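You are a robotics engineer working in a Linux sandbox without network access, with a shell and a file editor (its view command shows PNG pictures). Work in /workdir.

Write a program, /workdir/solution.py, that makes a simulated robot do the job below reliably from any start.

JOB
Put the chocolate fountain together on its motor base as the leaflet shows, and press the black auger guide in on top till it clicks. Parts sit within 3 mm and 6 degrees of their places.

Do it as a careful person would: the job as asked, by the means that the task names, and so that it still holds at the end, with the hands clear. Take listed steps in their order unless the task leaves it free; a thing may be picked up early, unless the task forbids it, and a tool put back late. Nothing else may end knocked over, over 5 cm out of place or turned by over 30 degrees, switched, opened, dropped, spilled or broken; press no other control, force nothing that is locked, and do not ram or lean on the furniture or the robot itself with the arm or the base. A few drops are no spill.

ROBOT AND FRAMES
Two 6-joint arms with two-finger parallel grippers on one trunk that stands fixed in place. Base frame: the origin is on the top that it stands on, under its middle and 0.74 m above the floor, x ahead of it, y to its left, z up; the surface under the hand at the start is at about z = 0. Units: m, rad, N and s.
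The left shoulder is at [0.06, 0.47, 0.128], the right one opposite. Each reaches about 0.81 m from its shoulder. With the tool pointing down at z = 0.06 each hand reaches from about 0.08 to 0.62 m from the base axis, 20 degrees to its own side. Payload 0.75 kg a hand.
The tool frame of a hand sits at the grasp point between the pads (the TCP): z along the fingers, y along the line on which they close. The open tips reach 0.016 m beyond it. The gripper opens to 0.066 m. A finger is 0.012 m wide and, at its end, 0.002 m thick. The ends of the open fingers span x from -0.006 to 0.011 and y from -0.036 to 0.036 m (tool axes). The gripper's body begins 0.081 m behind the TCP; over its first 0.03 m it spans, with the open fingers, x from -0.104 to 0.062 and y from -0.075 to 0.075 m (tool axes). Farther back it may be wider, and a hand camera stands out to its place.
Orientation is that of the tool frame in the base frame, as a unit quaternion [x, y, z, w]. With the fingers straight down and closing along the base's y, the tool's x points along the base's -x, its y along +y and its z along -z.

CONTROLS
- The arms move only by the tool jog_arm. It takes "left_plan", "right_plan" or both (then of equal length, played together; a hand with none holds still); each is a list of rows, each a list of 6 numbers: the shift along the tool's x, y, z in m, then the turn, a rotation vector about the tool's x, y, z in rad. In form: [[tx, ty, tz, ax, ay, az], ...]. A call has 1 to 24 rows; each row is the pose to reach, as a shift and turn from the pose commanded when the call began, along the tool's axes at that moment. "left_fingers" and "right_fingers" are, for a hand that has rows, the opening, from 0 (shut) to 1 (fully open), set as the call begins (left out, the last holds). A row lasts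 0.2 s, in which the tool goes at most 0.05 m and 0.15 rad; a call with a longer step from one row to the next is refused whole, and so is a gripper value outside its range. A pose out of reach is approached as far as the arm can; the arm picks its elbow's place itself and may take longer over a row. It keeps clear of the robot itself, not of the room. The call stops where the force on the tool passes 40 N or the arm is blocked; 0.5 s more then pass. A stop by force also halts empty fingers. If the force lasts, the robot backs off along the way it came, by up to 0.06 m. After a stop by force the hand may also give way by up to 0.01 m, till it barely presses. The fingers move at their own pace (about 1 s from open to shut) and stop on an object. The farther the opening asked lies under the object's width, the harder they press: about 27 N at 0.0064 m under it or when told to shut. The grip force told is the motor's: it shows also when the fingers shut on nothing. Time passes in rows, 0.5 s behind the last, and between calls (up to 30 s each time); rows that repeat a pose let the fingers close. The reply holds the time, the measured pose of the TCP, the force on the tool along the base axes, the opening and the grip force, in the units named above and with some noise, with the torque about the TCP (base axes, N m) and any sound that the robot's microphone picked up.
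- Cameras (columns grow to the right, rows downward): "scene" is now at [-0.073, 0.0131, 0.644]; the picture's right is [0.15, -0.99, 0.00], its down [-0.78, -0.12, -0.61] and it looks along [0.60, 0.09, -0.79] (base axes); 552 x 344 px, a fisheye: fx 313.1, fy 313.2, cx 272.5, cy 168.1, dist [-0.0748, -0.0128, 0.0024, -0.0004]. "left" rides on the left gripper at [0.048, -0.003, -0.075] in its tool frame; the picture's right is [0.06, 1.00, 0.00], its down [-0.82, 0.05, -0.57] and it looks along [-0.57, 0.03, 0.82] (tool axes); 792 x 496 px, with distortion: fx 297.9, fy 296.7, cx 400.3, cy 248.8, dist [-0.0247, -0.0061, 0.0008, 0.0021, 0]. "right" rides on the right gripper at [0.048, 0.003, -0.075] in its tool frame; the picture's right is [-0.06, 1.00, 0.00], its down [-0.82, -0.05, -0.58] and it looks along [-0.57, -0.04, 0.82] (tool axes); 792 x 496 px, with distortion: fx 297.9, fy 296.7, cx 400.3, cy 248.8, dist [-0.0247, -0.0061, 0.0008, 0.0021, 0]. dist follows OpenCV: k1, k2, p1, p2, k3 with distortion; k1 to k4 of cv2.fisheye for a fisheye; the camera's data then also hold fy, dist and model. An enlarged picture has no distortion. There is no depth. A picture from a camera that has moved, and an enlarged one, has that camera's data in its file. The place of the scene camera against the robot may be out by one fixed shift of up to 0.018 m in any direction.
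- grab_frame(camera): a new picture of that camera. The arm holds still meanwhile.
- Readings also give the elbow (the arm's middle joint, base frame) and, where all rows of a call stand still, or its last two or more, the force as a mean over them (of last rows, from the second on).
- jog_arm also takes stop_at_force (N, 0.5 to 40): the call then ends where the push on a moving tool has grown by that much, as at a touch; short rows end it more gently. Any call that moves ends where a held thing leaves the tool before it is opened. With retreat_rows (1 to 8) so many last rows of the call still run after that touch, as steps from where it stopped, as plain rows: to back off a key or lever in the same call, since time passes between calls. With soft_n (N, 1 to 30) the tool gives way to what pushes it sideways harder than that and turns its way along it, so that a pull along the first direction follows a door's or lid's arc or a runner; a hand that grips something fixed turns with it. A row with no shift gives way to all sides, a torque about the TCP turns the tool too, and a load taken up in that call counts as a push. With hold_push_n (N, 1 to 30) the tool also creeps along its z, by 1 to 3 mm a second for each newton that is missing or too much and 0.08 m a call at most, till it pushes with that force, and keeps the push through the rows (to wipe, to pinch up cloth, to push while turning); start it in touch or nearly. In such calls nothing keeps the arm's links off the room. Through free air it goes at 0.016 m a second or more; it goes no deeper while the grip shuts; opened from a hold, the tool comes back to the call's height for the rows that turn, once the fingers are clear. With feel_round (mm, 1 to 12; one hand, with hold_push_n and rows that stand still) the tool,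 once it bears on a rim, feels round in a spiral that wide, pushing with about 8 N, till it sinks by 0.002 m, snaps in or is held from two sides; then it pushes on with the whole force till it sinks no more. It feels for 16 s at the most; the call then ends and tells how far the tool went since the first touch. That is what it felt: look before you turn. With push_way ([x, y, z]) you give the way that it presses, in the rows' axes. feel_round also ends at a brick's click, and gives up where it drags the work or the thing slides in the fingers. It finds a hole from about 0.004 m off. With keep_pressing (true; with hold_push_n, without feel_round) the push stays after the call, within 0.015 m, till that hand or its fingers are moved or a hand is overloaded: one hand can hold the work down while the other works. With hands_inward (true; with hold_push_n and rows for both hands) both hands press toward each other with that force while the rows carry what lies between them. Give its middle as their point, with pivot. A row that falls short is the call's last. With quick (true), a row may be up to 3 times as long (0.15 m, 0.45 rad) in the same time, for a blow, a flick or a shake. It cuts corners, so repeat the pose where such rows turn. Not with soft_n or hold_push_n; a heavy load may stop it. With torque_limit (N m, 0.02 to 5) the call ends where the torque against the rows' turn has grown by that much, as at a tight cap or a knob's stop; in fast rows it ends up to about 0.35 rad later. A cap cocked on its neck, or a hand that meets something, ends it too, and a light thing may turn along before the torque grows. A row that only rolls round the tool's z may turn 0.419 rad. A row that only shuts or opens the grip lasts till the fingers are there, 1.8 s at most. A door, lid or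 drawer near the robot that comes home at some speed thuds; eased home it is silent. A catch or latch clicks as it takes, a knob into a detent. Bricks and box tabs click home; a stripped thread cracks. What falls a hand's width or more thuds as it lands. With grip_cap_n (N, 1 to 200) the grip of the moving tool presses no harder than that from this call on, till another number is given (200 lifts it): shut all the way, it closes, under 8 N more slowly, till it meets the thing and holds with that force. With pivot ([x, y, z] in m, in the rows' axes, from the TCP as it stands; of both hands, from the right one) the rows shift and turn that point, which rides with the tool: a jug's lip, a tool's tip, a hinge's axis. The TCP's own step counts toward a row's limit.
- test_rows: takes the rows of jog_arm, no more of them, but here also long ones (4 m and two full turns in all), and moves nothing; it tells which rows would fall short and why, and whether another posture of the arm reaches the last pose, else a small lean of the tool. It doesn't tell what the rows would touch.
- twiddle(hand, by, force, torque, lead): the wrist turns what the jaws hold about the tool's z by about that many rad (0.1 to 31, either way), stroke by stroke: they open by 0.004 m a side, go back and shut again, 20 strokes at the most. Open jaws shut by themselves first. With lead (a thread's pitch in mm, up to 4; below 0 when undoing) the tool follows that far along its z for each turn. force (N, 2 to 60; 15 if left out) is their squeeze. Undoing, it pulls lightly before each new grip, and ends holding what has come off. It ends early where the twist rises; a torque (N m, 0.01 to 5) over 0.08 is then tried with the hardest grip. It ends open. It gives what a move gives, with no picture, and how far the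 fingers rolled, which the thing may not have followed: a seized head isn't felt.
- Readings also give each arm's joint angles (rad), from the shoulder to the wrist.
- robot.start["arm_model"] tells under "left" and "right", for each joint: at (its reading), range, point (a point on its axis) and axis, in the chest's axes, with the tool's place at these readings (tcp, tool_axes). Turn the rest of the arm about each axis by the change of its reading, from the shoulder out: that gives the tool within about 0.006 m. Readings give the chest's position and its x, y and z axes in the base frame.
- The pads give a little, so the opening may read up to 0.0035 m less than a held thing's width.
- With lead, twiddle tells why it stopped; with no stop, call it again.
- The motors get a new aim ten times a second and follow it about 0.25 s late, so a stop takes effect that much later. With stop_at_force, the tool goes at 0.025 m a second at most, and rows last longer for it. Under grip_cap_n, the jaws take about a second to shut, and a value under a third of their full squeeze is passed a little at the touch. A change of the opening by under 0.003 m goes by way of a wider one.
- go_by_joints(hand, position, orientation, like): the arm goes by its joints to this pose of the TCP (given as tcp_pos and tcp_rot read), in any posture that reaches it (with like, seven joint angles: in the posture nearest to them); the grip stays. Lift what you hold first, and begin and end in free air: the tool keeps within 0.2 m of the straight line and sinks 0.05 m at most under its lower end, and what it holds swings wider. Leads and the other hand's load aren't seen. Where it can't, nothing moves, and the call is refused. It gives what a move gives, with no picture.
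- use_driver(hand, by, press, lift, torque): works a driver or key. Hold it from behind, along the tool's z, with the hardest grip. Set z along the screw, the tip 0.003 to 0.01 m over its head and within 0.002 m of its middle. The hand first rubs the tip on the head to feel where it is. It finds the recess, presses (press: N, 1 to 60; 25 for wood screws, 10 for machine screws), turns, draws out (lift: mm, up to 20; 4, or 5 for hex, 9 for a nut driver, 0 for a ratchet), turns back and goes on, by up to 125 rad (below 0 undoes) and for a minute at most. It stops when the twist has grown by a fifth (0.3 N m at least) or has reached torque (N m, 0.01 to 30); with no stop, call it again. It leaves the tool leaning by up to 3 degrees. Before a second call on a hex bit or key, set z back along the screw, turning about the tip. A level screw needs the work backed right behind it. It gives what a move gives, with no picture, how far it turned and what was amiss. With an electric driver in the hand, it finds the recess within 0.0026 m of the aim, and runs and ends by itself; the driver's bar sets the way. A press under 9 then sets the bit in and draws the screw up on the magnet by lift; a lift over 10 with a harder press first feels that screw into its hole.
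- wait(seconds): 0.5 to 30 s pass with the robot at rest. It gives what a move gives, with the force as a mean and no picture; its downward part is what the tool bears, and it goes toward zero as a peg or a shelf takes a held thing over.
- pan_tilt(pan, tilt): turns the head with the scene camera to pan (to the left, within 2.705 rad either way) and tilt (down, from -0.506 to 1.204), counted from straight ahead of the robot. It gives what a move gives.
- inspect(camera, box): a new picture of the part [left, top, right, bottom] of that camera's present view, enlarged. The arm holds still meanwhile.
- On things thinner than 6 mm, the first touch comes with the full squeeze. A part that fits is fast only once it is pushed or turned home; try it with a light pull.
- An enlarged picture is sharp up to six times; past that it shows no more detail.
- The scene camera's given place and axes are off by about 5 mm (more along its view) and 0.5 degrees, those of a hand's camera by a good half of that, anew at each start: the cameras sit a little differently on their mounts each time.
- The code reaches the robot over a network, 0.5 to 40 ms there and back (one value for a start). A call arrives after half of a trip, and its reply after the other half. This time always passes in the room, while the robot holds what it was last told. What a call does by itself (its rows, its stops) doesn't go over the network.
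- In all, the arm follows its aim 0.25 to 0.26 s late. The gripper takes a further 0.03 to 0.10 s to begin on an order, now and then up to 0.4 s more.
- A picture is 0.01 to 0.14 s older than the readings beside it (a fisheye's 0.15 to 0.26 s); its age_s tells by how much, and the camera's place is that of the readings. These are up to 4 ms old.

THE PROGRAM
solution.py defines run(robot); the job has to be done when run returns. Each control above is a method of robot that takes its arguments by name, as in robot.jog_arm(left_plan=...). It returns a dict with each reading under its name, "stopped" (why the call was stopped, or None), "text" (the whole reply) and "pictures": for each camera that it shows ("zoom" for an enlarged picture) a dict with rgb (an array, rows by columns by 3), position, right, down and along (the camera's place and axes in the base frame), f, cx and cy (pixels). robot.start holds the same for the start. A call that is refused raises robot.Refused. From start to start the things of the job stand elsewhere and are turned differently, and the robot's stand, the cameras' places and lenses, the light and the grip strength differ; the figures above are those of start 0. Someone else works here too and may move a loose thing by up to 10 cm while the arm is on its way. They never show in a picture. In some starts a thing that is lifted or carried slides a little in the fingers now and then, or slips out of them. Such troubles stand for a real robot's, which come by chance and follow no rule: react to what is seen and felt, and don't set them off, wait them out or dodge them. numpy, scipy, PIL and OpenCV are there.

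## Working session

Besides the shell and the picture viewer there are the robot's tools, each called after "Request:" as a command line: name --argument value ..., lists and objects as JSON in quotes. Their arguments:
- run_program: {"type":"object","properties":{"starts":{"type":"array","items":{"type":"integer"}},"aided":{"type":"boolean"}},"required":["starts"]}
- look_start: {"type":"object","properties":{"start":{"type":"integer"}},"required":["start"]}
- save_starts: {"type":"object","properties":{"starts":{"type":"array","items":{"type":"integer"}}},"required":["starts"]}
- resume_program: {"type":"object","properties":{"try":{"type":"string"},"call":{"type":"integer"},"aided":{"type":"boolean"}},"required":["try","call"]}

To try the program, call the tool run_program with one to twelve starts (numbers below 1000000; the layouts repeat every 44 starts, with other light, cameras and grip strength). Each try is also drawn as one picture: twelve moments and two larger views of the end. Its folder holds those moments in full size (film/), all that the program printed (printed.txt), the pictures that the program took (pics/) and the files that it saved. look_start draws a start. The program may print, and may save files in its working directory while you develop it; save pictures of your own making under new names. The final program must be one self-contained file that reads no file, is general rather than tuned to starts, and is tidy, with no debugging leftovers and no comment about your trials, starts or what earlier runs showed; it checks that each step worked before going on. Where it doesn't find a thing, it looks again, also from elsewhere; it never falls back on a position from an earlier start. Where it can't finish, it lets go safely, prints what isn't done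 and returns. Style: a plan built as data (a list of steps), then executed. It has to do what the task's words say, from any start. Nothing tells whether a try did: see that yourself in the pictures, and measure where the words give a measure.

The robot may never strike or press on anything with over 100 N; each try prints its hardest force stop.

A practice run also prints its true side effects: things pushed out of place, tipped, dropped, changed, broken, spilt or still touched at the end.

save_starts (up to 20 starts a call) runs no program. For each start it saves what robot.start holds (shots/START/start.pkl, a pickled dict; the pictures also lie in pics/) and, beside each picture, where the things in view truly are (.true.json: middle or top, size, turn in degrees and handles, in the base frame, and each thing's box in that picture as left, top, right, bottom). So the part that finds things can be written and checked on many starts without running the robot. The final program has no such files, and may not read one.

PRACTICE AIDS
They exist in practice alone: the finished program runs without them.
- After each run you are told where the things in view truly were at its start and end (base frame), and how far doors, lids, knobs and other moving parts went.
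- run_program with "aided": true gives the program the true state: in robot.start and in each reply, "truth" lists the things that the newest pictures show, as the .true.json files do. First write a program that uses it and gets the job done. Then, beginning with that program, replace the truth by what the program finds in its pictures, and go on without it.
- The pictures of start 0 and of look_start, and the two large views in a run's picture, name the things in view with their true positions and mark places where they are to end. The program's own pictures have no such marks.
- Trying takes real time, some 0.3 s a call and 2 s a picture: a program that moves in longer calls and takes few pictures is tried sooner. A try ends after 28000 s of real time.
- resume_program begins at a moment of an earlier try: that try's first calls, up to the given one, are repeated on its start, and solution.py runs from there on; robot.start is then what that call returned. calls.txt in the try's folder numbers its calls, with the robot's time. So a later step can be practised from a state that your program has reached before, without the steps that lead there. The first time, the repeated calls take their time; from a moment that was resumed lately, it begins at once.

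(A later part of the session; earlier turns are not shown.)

```bash
cd /workdir; cat build.sh; cd dev; cat vis.py
```

```text
#!/bin/bash
# ./build.sh final | ./build.sh ['RESUME="..."; STOP="..."']
cd /workdir/dev; cat head.py vis.py shapes.py link.py arm.py room.py cell.py plan.py job.py > ../solution.py
if [ "$1" != final ]; then echo -e "\nRESUME = STOP = None; KEEP = True; MOST = 9\n$1" >> ../solution.py; cat hook.py >> ../solution.py; [ -n "$2" ] && cat $2 >> ../solution.py; fi; python3 -m py_compile ../solution.py
# ---------------------------------------------------------------- geometry

UP = np.array([0.0, 0.0, 1.0])


def unit(v):
    return v / np.maximum(np.linalg.norm(v, axis=-1, keepdims=True), 1e-12)


def turn(rotvec):
    return Rotation.from_rotvec(rotvec).as_matrix()


def turn_between(a, b):
    """Rotation vector of the shortest turn from direction a to direction b."""
    cross = np.cross(a, b)
    return unit(cross) * np.arctan2(np.linalg.norm(cross), a @ b)


def about(axis, angle):
    """Rotation matrices about the x, y or z axis (0, 1, 2), one for each angle."""
    R = np.zeros(np.shape(angle) + (3, 3))
    i, j = (axis + 1) % 3, (axis + 2) % 3
    R[..., axis, axis] = 1
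    R[..., i, i] = R[..., j, j] = np.cos(angle)
    R[..., j, i], R[..., i, j] = np.sin(angle), -np.sin(angle)
    return R


def rotation_vector(R):
    return Rotation.from_matrix(R).as_rotvec()


def pose(position, rotation=np.eye(3)):
    out = np.zeros(np.shape(position)[:-1] + (4, 4))
    out[..., :3, 3], out[..., :3, :3], out[..., 3, 3] = position, rotation, 1
    return out


def inverse(T):
    return np.linalg.inv(T)


def apply(T, points):
    return np.asarray(points) @ T[:3, :3].T + T[:3, 3]


def grid(x, y, z, step):
    """Shifts that fill a box of these half sizes."""
    ticks = [np.arange(-(half // step), half // step + 0.5) * step for half in (x, y, z)]
    return np.stack(np.meshgrid(*ticks), -1).reshape(-1, 3)


def nudged(T, step):
    """T shifted by step[:3] and turned about its origin by step[3:], in the outer frame's axes."""
    return pose(T[:3, 3] + step[:3], turn(step[3:]) @ T[:3, :3])


def difference(T, goal):
    """The step that nudges T onto the goal."""
    return np.r_[goal[:3, 3] - T[:3, 3], rotation_vector(goal[:3, :3] @ T[:3, :3].T)]


def circle(count):
    """So many level unit vectors, all round."""
    return about(2, np.arange(count) * 2 * np.pi / count)[:, :, 0]


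def raised(T, height):
    return pose(UP * height) @ T


def along(T, height):
    """The point at this height on T's axis."""
    return T[:3, 3] + T[:3, 2] * height


def standing(T):
    return T[2, 2] > 0.9


def tilt_of(T):
    return np.arctan2(np.hypot(*T[:2, 2]), T[2, 2])


def lying(T):
    return abs(T[2, 2]) < 0.9


def way_to(T, goal):
    """The step that brings T's origin and z axis onto those of the goal."""
    return np.r_[goal[:3, 3] - T[:3, 3], turn_between(T[:3, 2], goal[:3, 2])]


# ---------------------------------------------------------------- shapes


class Shape:
    """A body of revolution, given in mm: its section, its sharp circles and its outlined walls.

    falls: the tilts at which it can come to rest when it has fallen over.
    rights: the tilts at which it can be let go on the table to end up standing.
    brim: the radius, height and slant (rad) of a wall by which it can be pinched when it is upside down."""

    spins = (0.0,)

    def __init__(self, section, circles, walls=(), falls=(), rights=(), brim=None):
        self.section = self.corners = np.array(section, float) / 1000
        self.circles = np.array(circles, float).reshape(-1, 2) / 1000
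        self.walls = np.array(walls, float).reshape(-1, 4) / 1000
        self.falls, self.rights = falls, rights
        self.brim = brim and (brim[0] / 1000, brim[1] / 1000, brim[2])
        self.radius, self.height = self.section.max(axis=0)
        self.hull = [(r, z) for r, z in self.section if (self.section >= (r, z)).all(axis=1).sum() == 1]

    def span(self, T):
        """The heights of the shape's lowest and highest point at the pose T."""
        middle, half = T[2, 3] + self.corners[:, 1] * T[2, 2], self.corners[:, 0] * np.hypot(*T[:2, 2])
        return (middle - half).min(), (middle + half).max()

    def resting(self, turns):
        """For each of the turns, the pose in which the shape touches the table with its middle above the origin."""
        return np.array([raised(T, -self.span(T)[0]) for T in pose(-turns[:, :, 2] * self.height / 2, turns)])

    def cover(self, T):
        """Upright cylinders (x, y, radius, top) that cover the shape at the pose T."""
        if standing(T):
            return [(*T[:2, 3], radius, T[2, 3] + top) for radius, top in self.hull]
        return [(*along(T, z)[:2], self.radius, self.span(T)[1]) for z in np.linspace(0, self.height, 8)]

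    def edges(self, eye, spacing):
        """Points and tangents of the lines that may show from eye, in the shape's frame."""
        points, tangents = [], []
        for r, z in self.circles:
            a = np.linspace(0, 2 * np.pi, int(np.clip(2 * np.pi * r / spacing, 16, 160)), endpoint=False)
            points.append(np.c_[r * np.cos(a), r * np.sin(a), np.full_like(a, z)])
            tangents.append(np.c_[-np.sin(a), np.cos(a), 0 * a])
        bearing, away = np.arctan2(eye[1], eye[0]), max(np.hypot(eye[0], eye[1]), 1e-6)
        for r0, z0, r1, z1 in self.walls:
            cosine = (r0 + (r1 - r0) * (eye[2] - z0) / (z1 - z0)) / away
            if abs(cosine) < 1:
                count = int(np.clip(abs(z1 - z0) / spacing, 2, 40))
                t = (np.arange(count)[:, None] + 0.5) / count
                for a in bearing + np.arccos(cosine) * np.array([-1, 1]):
                    low, high = (np.array([r * np.cos(a), r * np.sin(a), z]) for r, z in ((r0, z0), (r1, z1)))
                    points.append(low + t * (high - low))
                    tangents.append(np.tile(unit(high - low), (count, 1)))
        return np.vstack(points), np.vstack(tangents)

    def hides(self, points, eye):
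        """Which of the points, in the shape's frame, lie behind its surface as seen from eye."""
        ray = unit(eye - points)
        x, y, z = (points + 0.0012 * ray).T[:, :, None]
        dx, dy, dz = ray.T[:, :, None]
        (r0, z0), (r1, z1) = self.section[:-1].T, self.section[1:].T
        z1 = np.where(abs(z1 - z0) < 1e-6, z0 + 1e-6, z1)
        slope = (r1 - r0) / (z1 - z0)
        r, dr = r0 + slope * (z - z0), slope * dz
        a, b, c = dx * dx + dy * dy - dr * dr, x * dx + y * dy - r * dr, x * x + y * y - r * r
        disc = b * b - a * c
        hidden = np.zeros(len(points), bool)
        for sign in (-1, 1):
            t = (-b + sign * np.sqrt(np.maximum(disc, 0))) / np.where(abs(a) < 1e-12, 1e-12, a)
            share = (z + t * dz - z0) / (z1 - z0)
            hidden |= ((disc > 0) & (t > 0) & (share >= 0) & (share <= 1)).any(axis=1)
        return hidden


class Screw(Shape):
    """A shaft with a right-handed flight, given in mm by its radius, ends, pitch and thickness."""

    spins = tuple(np.arange(16) * np.pi / 8)

    def __init__(self, section, circles, walls, flight):
        super().__init__(section, circles, walls, falls=[np.pi / 2])
        self.radius, self.low, self.high, self.pitch, self.thickness = np.array(flight) / 1000
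        self.corners = np.vstack([self.section, (self.radius, self.low), (self.radius, self.high)])
        self.hull = [(self.radius, self.high), (0.005, self.height)]

    def edges(self, eye, spacing):
        rise = self.pitch / (2 * np.pi)
        a = np.arange(0, (self.high - self.low) / rise, np.clip(spacing / self.radius, 0.08, 0.4))
        rim = np.c_[self.radius * np.cos(a), self.radius * np.sin(a), self.low + rise * a]
        course = unit(np.c_[-rim[:, 1], rim[:, 0], np.full_like(a, rise)])
        points, tangents = super().edges(eye, spacing)
        half = UP * self.thickness / 2
        return np.vstack([points, rim + half, rim - half]), np.vstack([tangents, course, course])

    def hides(self, points, eye):
        ray = unit(eye - points)
        level = np.maximum((ray[:, :2] ** 2).sum(1), 1e-6)
        middle = -(points[:, :2] * ray[:, :2]).sum(1) / level
        half = np.sqrt(np.maximum(middle ** 2 + (self.radius ** 2 - (points[:, :2] ** 2).sum(1)) / level, 0))
        t = np.linspace(np.maximum(middle - half, 0), np.maximum(middle + half, 0), 12, axis=1)
        x, y, z = np.moveaxis(points[:, None] + t[..., None] * ray[:, None], 2, 0)
        sheet = np.floor((z - self.low) / self.pitch - np.unwrap(np.arctan2(y, x)) / (2 * np.pi))
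        crossed = (np.diff(sheet) != 0) & (z[:, 1:] > self.low) & (z[:, :-1] < self.high)
        return crossed.any(axis=1) | super().hides(points, eye)


class Stack:
    """Several shapes, each at its pose in one frame, taken as one body."""

    def __init__(self, members):
        self.members = members
        self.height = max(T[2, 3] + shape.height for shape, T in members)
        self.radius = max(shape.radius for shape, _ in members)

    def edges(self, eye, spacing):
        found = [(T, *shape.edges(apply(inverse(T), eye), spacing)) for shape, T in self.members]
        return np.vstack([apply(T, p) for T, p, _ in found]), np.vstack([t @ T[:3, :3].T for T, _, t in found])

    def hides(self, points, eye):
        return hidden_by(self.members, points, eye)


class Fingertips:
    """The outline of the open fingers' ends as the hand's own camera sees it, in the tool frame."""

    height = 0.0
    lines = np.array([[(-1.3, 33, 15), (-10, 35, -14)], [(-2.2, 33, 15.1), (8.3, 33, 15.1)],
                      [(8.2, 35, 15), (15.7, 43, -14)]]) / 1000

    def edges(self, eye, spacing):
        lines = np.vstack([self.lines, self.lines * (1, -1, 1)])
        ways = lines[:, 1:] - lines[:, :1]
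        points = lines[:, :1] + np.linspace(0.12, 0.88, 12)[:, None] * ways
        return points.reshape(-1, 3), np.repeat(unit(ways[:, 0]), 12, axis=0)

    def hides(self, points, eye):
        return np.zeros(len(points), bool)


class Balls:
    """A body made of balls (x, y, z, radius) that may stand in a camera's way."""

    def __init__(self, balls):
        self.balls = balls

    def hides(self, points, eye):
        centres, radii = self.balls[..., None, :, :3] - eye, self.balls[..., None, :, 3]
        depth = (unit(points - eye)[:, None] * centres).sum(-1)
        distance = np.linalg.norm(centres, axis=-1)
        in_front = (depth > 0) & (depth < np.linalg.norm(points - eye, axis=1)[:, None])
        return (in_front & (distance ** 2 - depth ** 2 < radii ** 2) & (distance > 2 * radii)).any(axis=-1)


def hidden_by(bodies, points, eye):
    """Which points are hidden from eye by any of the (shape, pose) pairs."""
    hidden = np.zeros(len(points), bool)
    for shape, T in bodies:
        back = inverse(T)
        hidden[~hidden] = shape.hides(apply(back, points[~hidden]), apply(back, eye))
    return hidden


# ---------------------------------------------------------------- pictures


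def camera_pose(picture):
    axes = Rotation.from_matrix(np.array([picture[k] for k in ("right", "down", "along")]).T)
    return pose(picture["position"], axes.as_matrix())


def joined(pictures, f):
    """One picture of focal length f made of enlarged pictures from one camera."""
    corners = [(np.array([(0, 0), p["rgb"].shape[1::-1]]) - (p["cx"], p["cy"])) * f / p["f"] for p in pictures]
    low, high = np.vstack(corners).min(0), np.vstack(corners).max(0)
    size = tuple(int(n) for n in high - low)
    total, weight = np.zeros(size[::-1] + (3,), np.float32), np.full(size[::-1], 1e-6, np.float32)
    for picture, (corner, _) in zip(pictures, corners):
        rgb, scale = picture["rgb"].astype(np.float32), f / picture["f"]
        warp = np.c_[np.eye(2) * scale, corner - low]
        fade = np.outer(np.hanning(rgb.shape[0]), np.hanning(rgb.shape[1])).astype(np.float32) + 1e-3
        share = cv2.warpAffine(fade, warp, size)
        total += cv2.warpAffine(cv2.GaussianBlur(rgb, (0, 0), 0.4 / scale), warp, size) * share[..., None]
        weight += share
    return dict(pictures[0], rgb=total / weight[..., None], f=f, cx=-low[0], cy=-low[1])


class View:
    """An enlarged picture with its camera's pose and its edges."""

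    def __init__(self, picture, camera):
        self.rgb = rgb = picture["rgb"]
        self.f, self.cx, self.cy = picture["f"], picture["cx"], picture["cy"]
        self.camera = camera
        self.anchor, self.doubt = camera[:3, 3], np.zeros((6, 6))
        self.height, self.width = rgb.shape[:2]
        tone = cv2.GaussianBlur(np.log(rgb.astype(np.float32) + 30), (0, 0), 0.8)
        gx, gy = (cv2.Sobel(tone, cv2.CV_32F, *order, scale=0.125) for order in ((1, 0), (0, 1)))
        self.tensor = np.dstack([(gx * gx).mean(2), (gy * gy).mean(2), (gx * gy).mean(2)])
        self.noise = max(2.5 * float(np.sqrt(np.median(self.tensor[rgb.any(axis=2), :2].sum(1)))), 0.006)
        self.fields = {}

    def project(self, points):
        local = (points - self.camera[:3, 3]) @ self.camera[:3, :3]
        return local[..., :2] / np.maximum(local[..., 2:], 1e-3) * self.f + (self.cx, self.cy)

    def inside(self, pixels, margin):
        return ((pixels >= margin) & (pixels <= (self.width - 1 - margin, self.height - 1 - margin))).all(-1)

    def pixel_size(self, point):
        return max((point - self.camera[:3, 3]) @ self.camera[:3, 2], 0.02) / self.f

    def strength(self, gradient):
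        return gradient ** 2 / (gradient ** 2 + self.noise ** 2)

    def field(self, blur):
        """The thinned edges as doubled-angle vectors, spread over blur pixels."""
        blur = round(float(blur) * 2) / 2
        if 0 not in self.fields:
            xx, yy, xy = np.moveaxis(self.tensor, 2, 0)
            size = np.sqrt(np.hypot(xx - yy, 2 * xy))
            angle = np.arctan2(2 * xy, xx - yy)
            u, v = np.meshgrid(np.arange(self.width, dtype=np.float32), np.arange(self.height, dtype=np.float32))
            du, dv = np.cos(angle / 2), np.sin(angle / 2)
            ridge = ((size >= cv2.remap(size, u + du, v + dv, cv2.INTER_LINEAR))
                     & (size > cv2.remap(size, u - du, v - dv, cv2.INTER_LINEAR)))
            self.fields[0] = np.dstack([np.cos(angle), np.sin(angle)]) * (ridge * self.strength(size))[..., None]
        if blur not in self.fields:
            spread = cv2.GaussianBlur(self.fields[0], (0, 0), blur) * np.float32(2.5 * blur)
            self.fields[blur] = spread / np.maximum(1, np.linalg.norm(spread, axis=2, keepdims=True))
        return self.fields[blur]

    def forget(self, edges):
        """Leave those edges out of later searches that are in the field of an earlier view from the same place."""
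        self.fields = {0: self.fields[0] * ((self.fields[0] * edges).sum(axis=2, keepdims=True) < 0.15)}

    def crossings(self, pixels, normals, reach):
        """Along each normal: the offsets of edges that run the same way, and their strengths."""
        steps = np.arange(-np.ceil(reach) - 1, np.ceil(reach) + 1.1, 0.5)
        at = (pixels[:, None] + steps[:, None] * normals[:, None]).astype(np.float32)
        xx, yy, xy = np.moveaxis(cv2.remap(self.tensor, at[..., 0], at[..., 1], cv2.INTER_CUBIC), 2, 0)
        nx, ny = normals.T[:, :, None]
        square = np.maximum(xx * nx * nx + yy * ny * ny + 2 * xy * nx * ny, 0)
        size, agree = np.sqrt(square), np.clip(square / np.maximum(xx + yy, 1e-12), 0, 1)
        before, here, after = size[:, :-2], size[:, 1:-1], size[:, 2:]
        shift = 0.25 * (after - before) / np.maximum(2 * here - before - after, 1e-9)
        peak = (here > before) & (here >= after)
        return steps[1:-1] + shift * peak, peak * self.strength(here) * agree[:, 1:-1] ** 6


def outline(view, shape, T, others=(), spacing=5, margin=3):
    """World points and picture normals of the shape's edges that show, so many pixels within the view."""
    eye = view.camera[:3, 3]
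    own_eye = apply(inverse(T), eye)
    points, tangents = shape.edges(own_eye, spacing * view.pixel_size(along(T, shape.height / 2)))
    keep = ~shape.hides(points, own_eye)
    points, tangents = apply(T, points[keep]), tangents[keep] @ T[:3, :3].T
    keep = view.inside(view.project(points), margin) & ~hidden_by(others, points, eye)
    points, tangents = points[keep], tangents[keep]
    course = unit(view.project(points + 1e-4 * tangents) - view.project(points))
    return points, np.c_[-course[:, 1], course[:, 0]]


def match(view, points, normals, shifts, blur):
    """Mean agreement of the picture's edges with an outline, for each shift of it."""
    field = view.field(max(1.0, blur))
    doubled = np.c_[normals[:, 0] ** 2 - normals[:, 1] ** 2, 2 * normals[:, 0] * normals[:, 1]].astype(np.float32)
    own = ((points - view.camera[:3, 3]) @ view.camera[:3, :3]).astype(np.float32)
    moves = (shifts @ view.camera[:3, :3]).astype(np.float32)
    scores = []
    for block in np.array_split(moves, len(moves) // 4000 + 1):
        x, y, z = (block[:, k, None] + own[:, k] for k in range(3))
        z = np.float32(view.f) / np.maximum(z, np.float32(0.01))
        found = cv2.remap(field, x * z + np.float32(view.cx), y * z + np.float32(view.cy), cv2.INTER_LINEAR)
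        scores.append(found.reshape(len(block), -1) @ doubled.ravel())
    return np.concatenate(scores) / len(points)


# score: the share of the outline that lies on edges, from 0 to 1. spread: the pose's covariance. count: points used.
Fit = namedtuple("Fit", "pose score spread count")
SURE, PLAIN, SEEN, FAINT = 0.54, 0.5, 0.42, 0.33
FREE = (0.01, 0.01, 0.01, 0.06, 0.06, 0.2)


def refine(views, shape, T, sigma, others=(), reach=0.002, prior=None):
    """Fit the shape's pose to the edges of the views. sigma: how far it may lie from the prior pose."""
    prior = T if prior is None else prior
    stiffness = np.diag(1 / np.asarray(sigma, float) ** 2)
    normal, score, count = stiffness, 0.0, 0
    for width in (1.0, 0.45, 0.2):
        sets = []
        for view in views:
            points, normals = outline(view, shape, T, others)
            if len(points) < 6:
                continue
            pixels = view.project(points)
            arms = points - T[:3, 3]
            ways = [np.broadcast_to(e, arms.shape) for e in np.eye(3)] + [np.cross(e, arms) for e in np.eye(3)]
            slopes = np.array([((view.project(points + 1e-5 * w) - pixels) * normals).sum(1) for w in ways]).T * 1e5
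            span = max(width * reach / view.pixel_size(points.mean(0)), 2.0)
            sets.append((slopes, span, *view.crossings(pixels, normals, 1.3 * span)))
        if not sets:
            return Fit(T, 0.0, np.linalg.inv(stiffness), 0)
        off, step = difference(T, prior), np.zeros(6)
        for tight in (0.55, 0.55, 0.45, 0.45, 0.35, 0.35):
            normal, pull, score, count = stiffness.copy(), stiffness @ off, 0.0, 0
            for slopes, span, offsets, strengths in sets:
                scale = max(tight * span, 0.8)
                miss = offsets - (slopes @ step)[:, None]
                belief = strengths * np.exp(-0.5 * (miss / scale) ** 2)
                total = belief.sum(1) + 1e-9
                weight = total / (total + 0.3) / (3 * scale) ** 2
                normal += slopes.T @ (slopes * weight[:, None])
                pull += slopes.T @ (weight * (belief * offsets).sum(1) / total)
                score += (strengths * np.exp(-0.5 * (miss / 1.2) ** 2)).max(1).sum()
                count += len(slopes)
            step = np.linalg.solve(normal, pull)
        T = nudged(T, step)
    return Fit(T, score / count, np.linalg.inv(normal), count)


def peaks(views, shape, T, shifts, step, others, margin=3):
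    """The two shifts of T at which the shape's outline agrees best with the views, as (score, pose)."""
    scores = np.zeros(len(shifts))
    for view in views:
        size = view.pixel_size(along(T, shape.height / 2))
        points, normals = outline(view, shape, T, others, max(7, step / size), margin)
        if len(points) >= 6:
            some = np.linspace(0, len(points) - 1, min(len(points), 130)).astype(int)
            scores += match(view, points[some], normals[some], shifts, 0.55 * step / size)
    found = []
    for _ in range(2):
        best = scores.argmax()
        found.append((scores[best], pose(T[:3, 3] + shifts[best], T[:3, :3])))
        scores[np.linalg.norm(shifts - shifts[best], axis=1) < 2.5 * step] = -1
    return found


def best_fit(views, shape, candidates, sigma, others, reach, count):
    """Refine the most promising (score, pose) candidates and keep the best of them."""
    starts = [T for _, T in sorted(candidates, key=lambda candidate: -candidate[0])[:count]]
    fits = [refine(views, shape, T, sigma, others, reach) for T in starts]
    best = int(np.argmax([fit.score for fit in fits]))
    return refine(views, shape, fits[best].pose, sigma, others, 0.001, starts[best])


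def seek(views, shape, starts, half, sigma, others=()):
    """The best fit of the shape within a box of these half sizes around any of the starting poses."""
    step = max(max(half) / 9, 0.0007)
    shifts = grid(*half, step)
    candidates = [peak for T in starts for peak in peaks(views, shape, T, shifts, step, others)]
    return best_fit(views, shape, candidates, sigma, others, step + 0.001, 2 + len(starts) // 3)


def blend(views, shape, T, prior, sigma, others):
    """Fit the shape near T in each view alone, and weigh the fits by how sure each of them and its camera is."""
    normal = np.diag(1 / np.square(sigma))
    pull, score, count = normal @ difference(T, prior), 0.0, 0
    for view in views:
        fit = refine([view], shape, T, FREE, others, 0.004)
        if fit.score > FAINT and fit.count >= 50:
            lever = np.eye(6)
            lever[:3, 3:] = np.cross(T[:3, 3] - view.anchor, np.eye(3))
            depth = np.r_[T[:3, 3] - view.camera[:3, 3], 0, 0, 0] * 0.012
            weight = np.linalg.inv(4 * (fit.spread + lever @ view.doubt @ lever.T) + np.outer(depth, depth)
                                   + np.diag(np.repeat([0.0003, 0.003], 3) ** 2))
            normal, pull = normal + weight, pull + weight @ difference(T, fit.pose)
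            score, count = max(score, fit.score), count + fit.count
    return Fit(nudged(T, np.linalg.solve(normal, pull)), score, np.linalg.inv(normal), count)
```

```bash
cd /workdir/dev; cat cell.py; cat plan.py
```

```text
# ---------------------------------------------------------------- looking

# How far a fitted pose may lie from where it was sought, in shift and in turn.
STANDING = (0.004, 0.004, 0.002, 0.004, 0.004, 0.2)
FALLEN = (0.008, 0.008, 0.006, 0.06, 0.06, 0.06)
ON_TOWER = (0.003, 0.003, 0.0003, 0.004, 0.004, 1e-4)


def spun(T, shape):
    """T with each of the spins about its axis that the shape has to be tried at."""
    return [T @ pose(np.zeros(3), about(2, spin)) for spin in shape.spins]


def tilted(T, shape, angle, sides=6):
    """T itself and T tilted by this angle to so many sides, about the shape's middle."""
    middle = UP * shape.height / 2
    return [T] + [T @ pose(middle, turn(axis * angle)) @ pose(-middle) for axis in circle(sides)]


def swayed(T, camera):
    """T as it would seem to stand if the camera were turned by a few degrees to any side."""
    return [camera @ pose(np.zeros(3), turn(axis * 0.045 * ring)) @ inverse(camera) @ T
            for ring in range(4) for axis in circle(max(6 * ring, 1))]


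def fallen(shape):
    """The poses in which the shape can lie on the table or lean on something."""
    tilts = [*shape.falls, *(np.arange(0.5, 1.5, 0.17) if shape.height > 0.1 else (0.15, 0.3))]
    return [T for tilt in tilts
            for T in shape.resting(about(2, np.arange(48 if tilt < 3 else 1) * np.pi / 24) @ about(1, tilt))]


def aligner(T, goal):
    """The motion that puts T's origin and axis on those of the goal."""
    return nudged(T, way_to(T, goal)) @ inverse(T)


def upright(T, height=0.0):
    """T stood upright at this height, keeping its spin."""
    return pose(np.r_[T[:2, 3], height], turn(turn_between(T[:3, 2], UP)) @ T[:3, :3])


class Cell:
    """The robot with its cameras, and where the parts are known to be."""

    def __init__(self, robot):
        self.robot = robot
        self.arms = {side: Arm(robot, side) for side in ("left", "right")}
        self.lenses = dict(robot.start["pictures"])
        self.scene = camera_pose(self.lenses["scene"])
        self.fixes = {camera: np.eye(4) for camera in ("scene", "left", "right")}
        self.poses = {}
        self.tower = [BASE]
        self.first_edges = None
        self.ground, self.fence = [], np.array([[1.0, 0.0, -0.5]])

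    def other(self, arm):
        return self.arms["right" if arm.side == "left" else "left"]

    def camera(self, name):
        if name == "scene":
            return self.fixes[name] @ self.scene
        arm = self.arms[name]
        return self.fixes[name] @ arm.tool @ inverse(arm.mount_error) @ arm.mount

    def settle(self):
        reply = self.robot.wait(seconds=0.5)
        for arm in self.arms.values():
            arm.read(reply)

    def picture(self, name, box):
        return self.robot.inspect(camera=name, box=[int(round(edge)) for edge in box])["pictures"]["zoom"]

    def view(self, name, picture):
        given = camera_pose(picture)
        return View(picture, self.fixes[name] @ (given if name == "scene" else self.arms[name].true_camera(given)))

    def look(self, name, shape, T, margin):
        """An enlarged view of the shape at T with a margin around it."""
        lens = self.lenses[name]
        size = np.array(lens["rgb"].shape[1::-1])
        ring = circle(12) * (shape.radius + margin)
        points = apply(inverse(self.camera(name)) @ T, np.vstack([ring - UP * margin,
                                                                  ring + UP * (shape.height + margin)]))
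        angle = np.arctan2(np.linalg.norm(points[:, :2], axis=1), points[:, 2])
        bent = angle * (1 + lens["dist"][0] * angle ** 2) if name == "scene" else np.tan(np.minimum(angle, 1.3))
        pixels = unit(points[:, :2]) * bent[:, None] * lens["f"] + (lens["cx"], lens["cy"])
        low, high = np.clip([pixels.min(0), pixels.max(0)], 0, size)
        middle, half = (low + high) / 2, np.maximum((high - low) / 2, size / 14)
        return self.view(name, self.picture(name, np.r_[np.maximum(middle - half, 0), np.minimum(middle + half, size)]))

    def overview(self, name):
        """All that a camera shows of the table, put together from enlarged pictures."""
        if name == "scene":
            boxes = [(u - 75, v - 75, u + 75, v + 75) for u in (140, 265, 390) for v in (110, 235)]
        else:
            boxes = [(u, v, u + 416, v + 260) for u in (0, 376) for v in (0, 236)]
        return self.view(name, joined([self.picture(name, box) for box in boxes], 800 if name == "scene" else 550))

    def bodies(self, without=()):
        """All that may hide a part: the other parts and the arms."""
        return ([(Balls(arm.balls()), np.eye(4)) for arm in self.arms.values()]
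                + [(SHAPES[name], T) for name, T in self.poses.items() if name not in without])

    def calibrate_hand(self, arm):
        """Find how the hand's camera sits on its mount, from where the open fingertips show."""
        picture = self.picture(arm.side, (200, 110, 600, 360))
        view = View(picture, inverse(arm.nominal.tool(arm.q)) @ camera_pose(picture))
        fit = seek([view], Fingertips(), [np.eye(4)], (0.009,) * 3, (0.004,) * 3 + (0.002,) * 3)
        if fit.score > SEEN:
            arm.mount_error = fit.pose
        return fit.score > SEEN

    def candidates(self, view, name, starts, step=0.003):
        """The fits of the part that show best when the starts are moved over the free table, best first."""
        shape, found = SHAPES[name], []
        shifts, others = grid(0.06, 0.06, 0, step), self.bodies([name])
        for x, y, T in itertools.product(np.arange(-0.06, 0.55, 0.12), np.arange(-0.42, 0.55, 0.12), starts):
            found += peaks([view], shape, pose([x, y, 0]) @ T, shifts, step, [], -300)
        taken = self.covers([name, "basin" * ("basin" in self.tower), STAND * (name == "auger")])
        centres, reach = taken[:, :2], taken[:, 2] + 0.6 * shape.radius
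        free = [(score, T) for score, T in found
                if (np.linalg.norm(along(T, shape.height / 2)[:2] - centres, axis=1) > reach).all()]
        fits = [refine([view], shape, T, np.maximum(FALLEN if tilt_of(T) else STANDING, 0.004), others, step + 0.001)
                for _, T in sorted(free, key=lambda peak: -peak[0])[:min(8 + len(starts) // 2, 40)]]
        shown = [fit for fit in fits if fit.count > max(20, 0.4 * len(outline(view, shape, fit.pose, margin=-300)[0]))]
        return sorted(shown, key=lambda fit: -fit.score)

    def confirm(self, name, camera, T, half, least=SEEN):
        """Look closely for a part that should rest near T, and note its pose if it is there.

        Tells whether it is, or None if that can't be seen."""
        shape, others = SHAPES[name], self.bodies([name])
        view = self.look(camera, shape, T, half + 0.005)
        if len(outline(view, shape, T, others)[0]) < 40:
            return None
        fits = []
        for end in tilted(T, shape, np.pi, int(lying(T) or np.pi in shape.falls)):
            sigma = FALLEN if 0.1 < tilt_of(T) < 3 else STANDING
            fits.append(seek([view], shape, spun(end, shape), (half, half, 0), sigma, others))
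        fit = max(fits, key=lambda fit: fit.score)
        if fit.score <= least:
            return False
        self.poses[name] = upright(fit.pose, shape.span(T)[0]) if tilt_of(fit.pose) < 0.1 else fit.pose
        return True

    def find(self, name, camera, view, starts):
        """Search an overview for the part in any of these attitudes, and look closely at a find that stands out."""
        shape, fits = SHAPES[name], self.candidates(view, name, starts)
        middles = [along(fit.pose, shape.height / 2) for fit in fits]
        rivals = [fit.score for fit, middle in zip(fits, middles)
                  if np.linalg.norm(middle - middles[0]) > 0.02 + shape.height / 2]
        if fits and fits[0].score > max(rivals, default=0) + 0.05:
            T = fits[0].pose
            self.confirm(name, camera, upright(T) if tilt_of(T) < 0.1 else T, 0.008 + 0.022 * lying(T), SURE)

    def search(self, names, camera, falls):
        """Search the table with one camera for parts whose places aren't known; with falls, also fallen over."""
        view = self.overview(camera)
        if not self.poses and camera == "scene":
            self.level_scene(view)
            self.first_edges = view.field(1)
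        for name in sorted(names, key=lambda name: -SHAPES[name].radius):
            if name == "auger" and name not in self.poses and STAND in self.poses:
                self.confirm(name, camera, raised(self.poses[STAND], SHAPES[STAND].height), 0.005)
            if name not in self.poses:
                self.find(name, camera, view, [np.eye(4)])
        for name in names:
            if falls and name not in self.poses:
                if camera == "scene":
                    view.forget(self.first_edges)
                self.find(name, camera, view, fallen(SHAPES[name]))
        self.fence_in()

    def level_scene(self, view):
        """Correct the scene camera's height and tilt by the two widest parts, which stand on the table."""
        for name in ("basin", BASE):
            found = self.candidates(view, name, [pose(UP * height) for height in (-0.016, 0.0, 0.016)], 0.005)
            if found:
                close = self.look("scene", SHAPES[name], found[0].pose, 0.012)
                fit = seek([close], SHAPES[name], [found[0].pose], (0.012,) * 3, (0.02,) * 6, self.bodies([name]))
                if fit.score > SEEN:
                    self.poses[name] = fit.pose
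        if self.poses:
            mean = np.mean(list(self.poses.values()), axis=0)
            table = pose(mean[:3, 3], turn(turn_between(UP, unit(mean[:3, 2]))))
            self.fixes["scene"] = upright(table) @ inverse(table)
            view.camera = self.fixes["scene"] @ view.camera
            self.poses = {name: upright(self.fixes["scene"] @ T) for name, T in self.poses.items()}

    def turn_head(self):
        self.robot.pan_tilt(pan=0.0, tilt=1.0)
        self.scene = camera_pose(self.picture("scene", (0, 0, 200, 200)))

    def covers(self, without=()):
        """Upright cylinders (x, y, radius, top) that cover the parts."""
        return np.array([cylinder for name, T in self.poses.items() if name not in without
                         for cylinder in SHAPES[name].cover(T)]).reshape(-1, 4)

    def top_near(self, cylinders, without=()):
        """The height of the tallest part that reaches into any of the cylinders."""
        own, others = np.array(cylinders)[:, None], self.covers(without)
        near = np.linalg.norm(own[..., :2] - others[:, :2], axis=2) < own[..., 2] + others[:, 2]
        return others[near.any(0), 3].max(initial=0.0)

    def fence_in(self):
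        """Widen the work area to take in all parts."""
        self.ground += [(x, y) + rim[:2] * radius for x, y, radius, _ in self.covers() for rim in circle(16)]
        if self.ground:
            self.fence = ConvexHull(self.ground).equations

    def room(self, arm, without=(), extra=()):
        """The room for an arm's moves, leaving out the parts named and taking in the extra cylinders."""
        cylinders = [(*self.scene[:2, 3], 0.04, 0.8), (*self.scene[:2, 3], 0.06, 0.04), *extra, *self.covers(without)]
        for x, y, _ in (each.nominal.shoulder for each in self.arms.values()):
            cylinders += [(x, y, 0.115, 0.025), (x, y, 0.08, 0.085), (x, y, 0.05, 0.16)]
        return Room(cylinders, self.fence, self.other(arm).balls())

    def tower_body(self, host):
        """The host part with all that has been put on after it, in the host's frame."""
        names = [name for name in self.tower[self.tower.index(host):] if name != "auger" or "column" not in self.tower]
        return names, Stack([(SHAPES[name], inverse(self.poses[host]) @ self.poses[name]) for name in names])

    def follow_tower(self, host):
        """Note where the tower stands now, as the scene camera sees it."""
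        (names, body), T = self.tower_body(host), self.poses[host]
        for half in (0.007, 0.11):
            view = self.look("scene", body, T, half + 0.005)
            fit = seek([view], body, [T], (half, half, 0), ON_TOWER, self.bodies(names))
            shift = (fit.pose[:3, 3] - T[:3, 3]) * (1, 1, 0)
            if fit.score > (FAINT if half > 0.01 and np.linalg.norm(shift) < 0.004 else PLAIN):
                for name in self.tower:
                    self.poses[name] = pose(shift) @ self.poses[name]
                return
        raise Trouble("the tower doesn't show")

    def train_on_tower(self, arm, host):
        """Correct a watching hand's camera so that it sees the tower where the scene camera does."""
        self.settle()
        self.fixes[arm.side] = fix = np.eye(4)
        for foot, margin, half in ((BASE, 0.06, 0.018), (host, 0.012, 0.008)):
            (names, body), T = self.tower_body(foot), self.poses[foot]
            view = self.look(arm.side, body, T, margin)
            starts = swayed(T, self.camera(arm.side)) if half > 0.01 else [T]
            fit = seek([view], body, starts, (half,) * 3, (0.02,) * 3 + (0.06, 0.06, 1e-4), self.bodies(names))
            if fit.score < SEEN:
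                raise Trouble(f"the {arm.side} hand's camera doesn't see the tower")
            self.fixes[arm.side] = fix = aligner(fit.pose, T) @ fix
        seen = inverse(fix @ arm.tool) @ T
        arm.correct(seen, T, (0.002, 0.002, 0.002, 0.004, 0.004))
        self.fixes[arm.side] = aligner(arm.tool @ seen, T)

    def anchor(self, view, host, half=0.0):
        """Correct a view's camera so that it sees the tower where that is known to stand. Tells whether it shows."""
        (names, body), T = self.tower_body(host), self.poses[host]
        sigma = (FREE[:5] if half else (0.002,) * 3 + (0.01, 0.01)) + (1e-4,)
        if half:
            fit = seek([view], body, [T], (half,) * 3, sigma, self.bodies(names))
        else:
            fit = refine([view], body, T, sigma, self.bodies(names), 0.003)
        shows = fit.score > SEEN and fit.count > 50
        view.anchor, view.doubt = T[:3, 3], fit.spread if shows else np.diag(np.square(sigma))
        if shows:
            view.camera = aligner(fit.pose, T) @ view.camera
        return shows


# ---------------------------------------------------------------- choosing moves

# grip: the part's frame in the tool's frame. way: the shifts above the part by way of which it is reached and lifted.
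# start, end: the joint angles above the part and above the place where it goes.
Move = namedtuple("Move", "cost step arm grip way start end place")


def opening(step):
    """How far the fingers open to pass the part down to where they hold it."""
    if step.pinch:
        return 0.03
    return min(2 * max(r for r, z in SHAPES[step.part].hull if z > step.grip - 0.006) + 0.026, OPEN_GAP)


def lean_of(grip):
    """How far the tool leans against the axis of the part that it holds."""
    return np.arctan2(-grip[0, 2], -grip[2, 2])


def grasps(step, T, linkage):
    """Tool poses for gripping the part at T. Those in one row differ only by a turn about the part's axis."""
    pads = np.maximum(along(T, step.grip), (-np.inf, -np.inf, 0.011))
    if step.pinch:
        radius, height, slant = SHAPES[step.part].brim
        walls = T[:3, :3] @ about(2, HEADINGS)
        pads = T[:3, 3] + walls @ (radius, 0, height)
        R = walls @ about(1, -slant) @ about(2, np.array([[-np.pi / 2], [np.pi / 2]]))
    elif lying(T):
        headings = np.arctan2(T[1, 2], T[0, 2]) + np.array([0, np.pi])
        R = turn(ROLLS[:, None] * T[:3, 2]) @ tool_axes(headings, LEANS[:, None]).reshape(-1, 1, 3, 3)
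    else:
        tilt = turn(turn_between(UP, T[:3, 2] * np.sign(T[2, 2])))
        R = tilt @ tool_axes(linkage.bearing(pads) + HEADINGS, LEANS[:, None])
    return pose(pads - R @ PADS, R)


class Planner:
    """Chooses the arm, the grip and the postures for moving a part."""

    def __init__(self, cell):
        self.cell = cell

    def goal(self, step, height=0.0):
        """The part's pose so far above its seat."""
        return raised(self.cell.poses[step.host], step.seat + height)

    def clear_height(self, name, T, least=0.06):
        """How far above T a part has to be to clear all that stands near."""
        top = self.cell.top_near(np.array(SHAPES[name].cover(T)) + (0, 0, 0.035, 0), [name])
        return max(top - SHAPES[name].span(T)[0] + 0.03, least)

    def way_down(self, point, radius, low, lift):
        """The shifts, from the highest on, that lead down to a thing, round the basin's rim if it lies below that."""
        away = (point - self.cell.poses[BASE][:3, 3]) * (1, 1, 0)
        overlap = SHAPES["basin"].radius + radius + 0.018 - np.linalg.norm(away)
        if "basin" not in self.cell.tower or overlap < 0 or point[2] > 0.05:
            return [UP * lift]
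        return [unit(away) * overlap + UP * lift, unit(away) * overlap + UP * (low + 0.015), UP * low]

    def hover(self, step, T):
        """How far above their hold the fingers clear the part at T."""
        return SHAPES[step.part].span(T)[1] - along(T, step.grip)[2] + 0.014

    def takes(self, step, T):
        """The ways in which either arm can grip the part at T, as moves without an end."""
        shape, hover, found = SHAPES[step.part], self.hover(step, T), []
        step = step._replace(pinch=bool(shape.brim) and T[2, 2] < 0)
        lift = max(self.clear_height(step.part, T), hover + 0.036, (step.grip + 0.02) * lying(T))
        inmost = min(shape.cover(T), key=lambda cover: np.linalg.norm(cover[:2] - self.cell.poses[BASE][:2, 3]))
        way = self.way_down(np.r_[inmost[:2], shape.span(T)[0]], shape.radius, max(hover, 0.035), lift)
        for arm in self.cell.arms.values():
            tools = grasps(step, T, arm.linkage)
            costs, joints = self.cell.room(arm, [step.part]).postures(arm.linkage, tools, way, opening(step))
            for row, best in enumerate(costs.argmin(1)):
                grip = inverse(tools[row, best]) @ T
                lean = lean_of(grip)
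                awkward = (lean - step.lean) ** 2 + 2 * min(lean, 0) ** 2 if standing(T) else lean ** 2 / 3
                if np.isfinite(costs[row, best]) and (abs(lean) < step.most_lean or not standing(T)):
                    found.append(Move(costs[row, best] + awkward, step, arm, grip, way, joints[row, best], None, None))
        return found

    def ending(self, take, places):
        """The take as a move to the best of these poses, all on one spot. A list of that move, or an empty one."""
        cell, step, arm, shape = self.cell, take.step, take.arm, SHAPES[take.step.part]
        joint = apply(places[0], np.vstack([circle(8) * shape.radius + UP * z for z in (0, step.grip / 2)]))
        sights = [(joint, cell.camera(name)[:3, 3]) for name in ("scene", cell.other(arm).side)]
        way = [UP * self.clear_height(step.part, places[0])]
        tools = places @ inverse(take.grip)
        costs, joints = cell.room(arm, [step.part]).postures(arm.linkage, tools, way, opening(step), sights)
        move = take._replace(cost=take.cost + costs.min(), end=joints[costs.argmin()], place=places[costs.argmin()])
        return [move] if np.isfinite(move.cost) else []

    def endings(self, takes, place):
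        """The moves that bring the part to a place, with any spin about its axis."""
        places = place @ pose(np.zeros((len(HEADINGS), 3)), about(2, HEADINGS))
        return [move for take in takes for move in self.ending(take, places)]

    def seatings(self, step, T):
        """The moves that take the part from T to its seat. Only a part that can't be stood up goes there lying."""
        if not standing(T) and SHAPES[step.part].rights:
            return []
        return self.endings([take for take in self.takes(step, T) if abs(lean_of(take.grip)) < 1.6], self.goal(step))

    def rightings(self, step, T, spot):
        """The moves that take a fallen part from T to a spot on the table, where it ends up more nearly standing."""
        shape, found = SHAPES[step.part], []
        tilts = [tilt for tilt in (*shape.rights, *shape.falls) if tilt < tilt_of(T) - 0.4]
        for take, tilt in itertools.product(self.takes(step, T) if tilts else [], tilts):
            turns = about(2, HEADINGS) @ about(1, tilt) @ about(2, -np.arctan2(take.grip[2, 1], take.grip[2, 0]))
            found += self.ending(take._replace(cost=take.cost + 2 * tilt), spot @ shape.resting(turns))
        return found

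    def is_clear(self, move):
        """Whether there are clear routes to the move's start and on to its end."""
        arm, name = move.arm, move.step.part
        room, load = self.cell.room(arm, [name]), (move.grip, SHAPES[name])
        return bool(self.cell.room(arm).route(arm.linkage, arm.joints, move.start)
                    and room.route(arm.linkage, move.start, move.end, opening(move.step), load))

    def best_clear(self, moves):
        return next(filter(self.is_clear, sorted(moves, key=lambda move: move.cost)[:6]), None)

    def direct(self, step):
        """The best move that takes the part to its seat, or None."""
        return self.best_clear(self.seatings(step, self.cell.poses[step.part]))

    def free_places(self, step, radius=0.0):
        """Places on the table with room for the part, and for this radius, the roomiest first."""
        spots = grid(0.2, 0.4, 0, 0.04) + (0.25, 0, 0)
        tower = (*self.cell.poses[BASE][:2, 3], SHAPES["basin"].radius + 0.03, 0.1)
        room = self.cell.room(self.cell.arms["left"], [step.part], [tower]).gaps(spots)
        needed = max(SHAPES[step.part].radius, radius) + 0.015
        return [pose(spots[k]) for k in np.argsort(-room)[:12] if room[k] > needed]

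    def shifting(self, step, T):
        """A move that leaves the part as it is, but at a place from which it can be taken better; or None."""
        shape, takes = SHAPES[step.part], []
        for grip in shape.height * np.array([0.5, 0.7, 0.3, 0.85, 0.15]) if lying(T) else [step.grip]:
            takes += [take._replace(cost=take.cost + 20 * abs(grip - shape.height / 2))
                      for take in self.takes(step._replace(grip=grip), T)]
        rest = min(shape.falls, key=lambda tilt: abs(tilt - tilt_of(T))) if shape.falls and not standing(T) else 0.0
        flat = turn(unit(np.cross(UP, T[:3, 2])) * (rest - tilt_of(T))) @ T[:3, :3]
        turns = about(2, HEADINGS[::2] if lying(T) else HEADINGS) @ flat
        for spot in self.free_places(step, shape.height / 2 * lying(T)) if takes else []:
            places = spot @ shape.resting(turns)
            works = [bool(self.seatings(step, place) or self.rightings(step, place, spot))
                     for place in (places if lying(T) else places[:1])]
            if any(works):
                usable = places[works] if lying(T) else places
                move = self.best_clear([move for take in takes for move in self.ending(take, usable)])
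                if move:
                    return move
        return None

    def detour(self, step):
        """A move on the table that stands the part up, or else shifts it; or None."""
        T = self.cell.poses[step.part]
        rightings = [move for spot in self.free_places(step)[:6] for move in self.rightings(step, T, spot)]
        return self.best_clear(rightings) or self.shifting(step, T)
```

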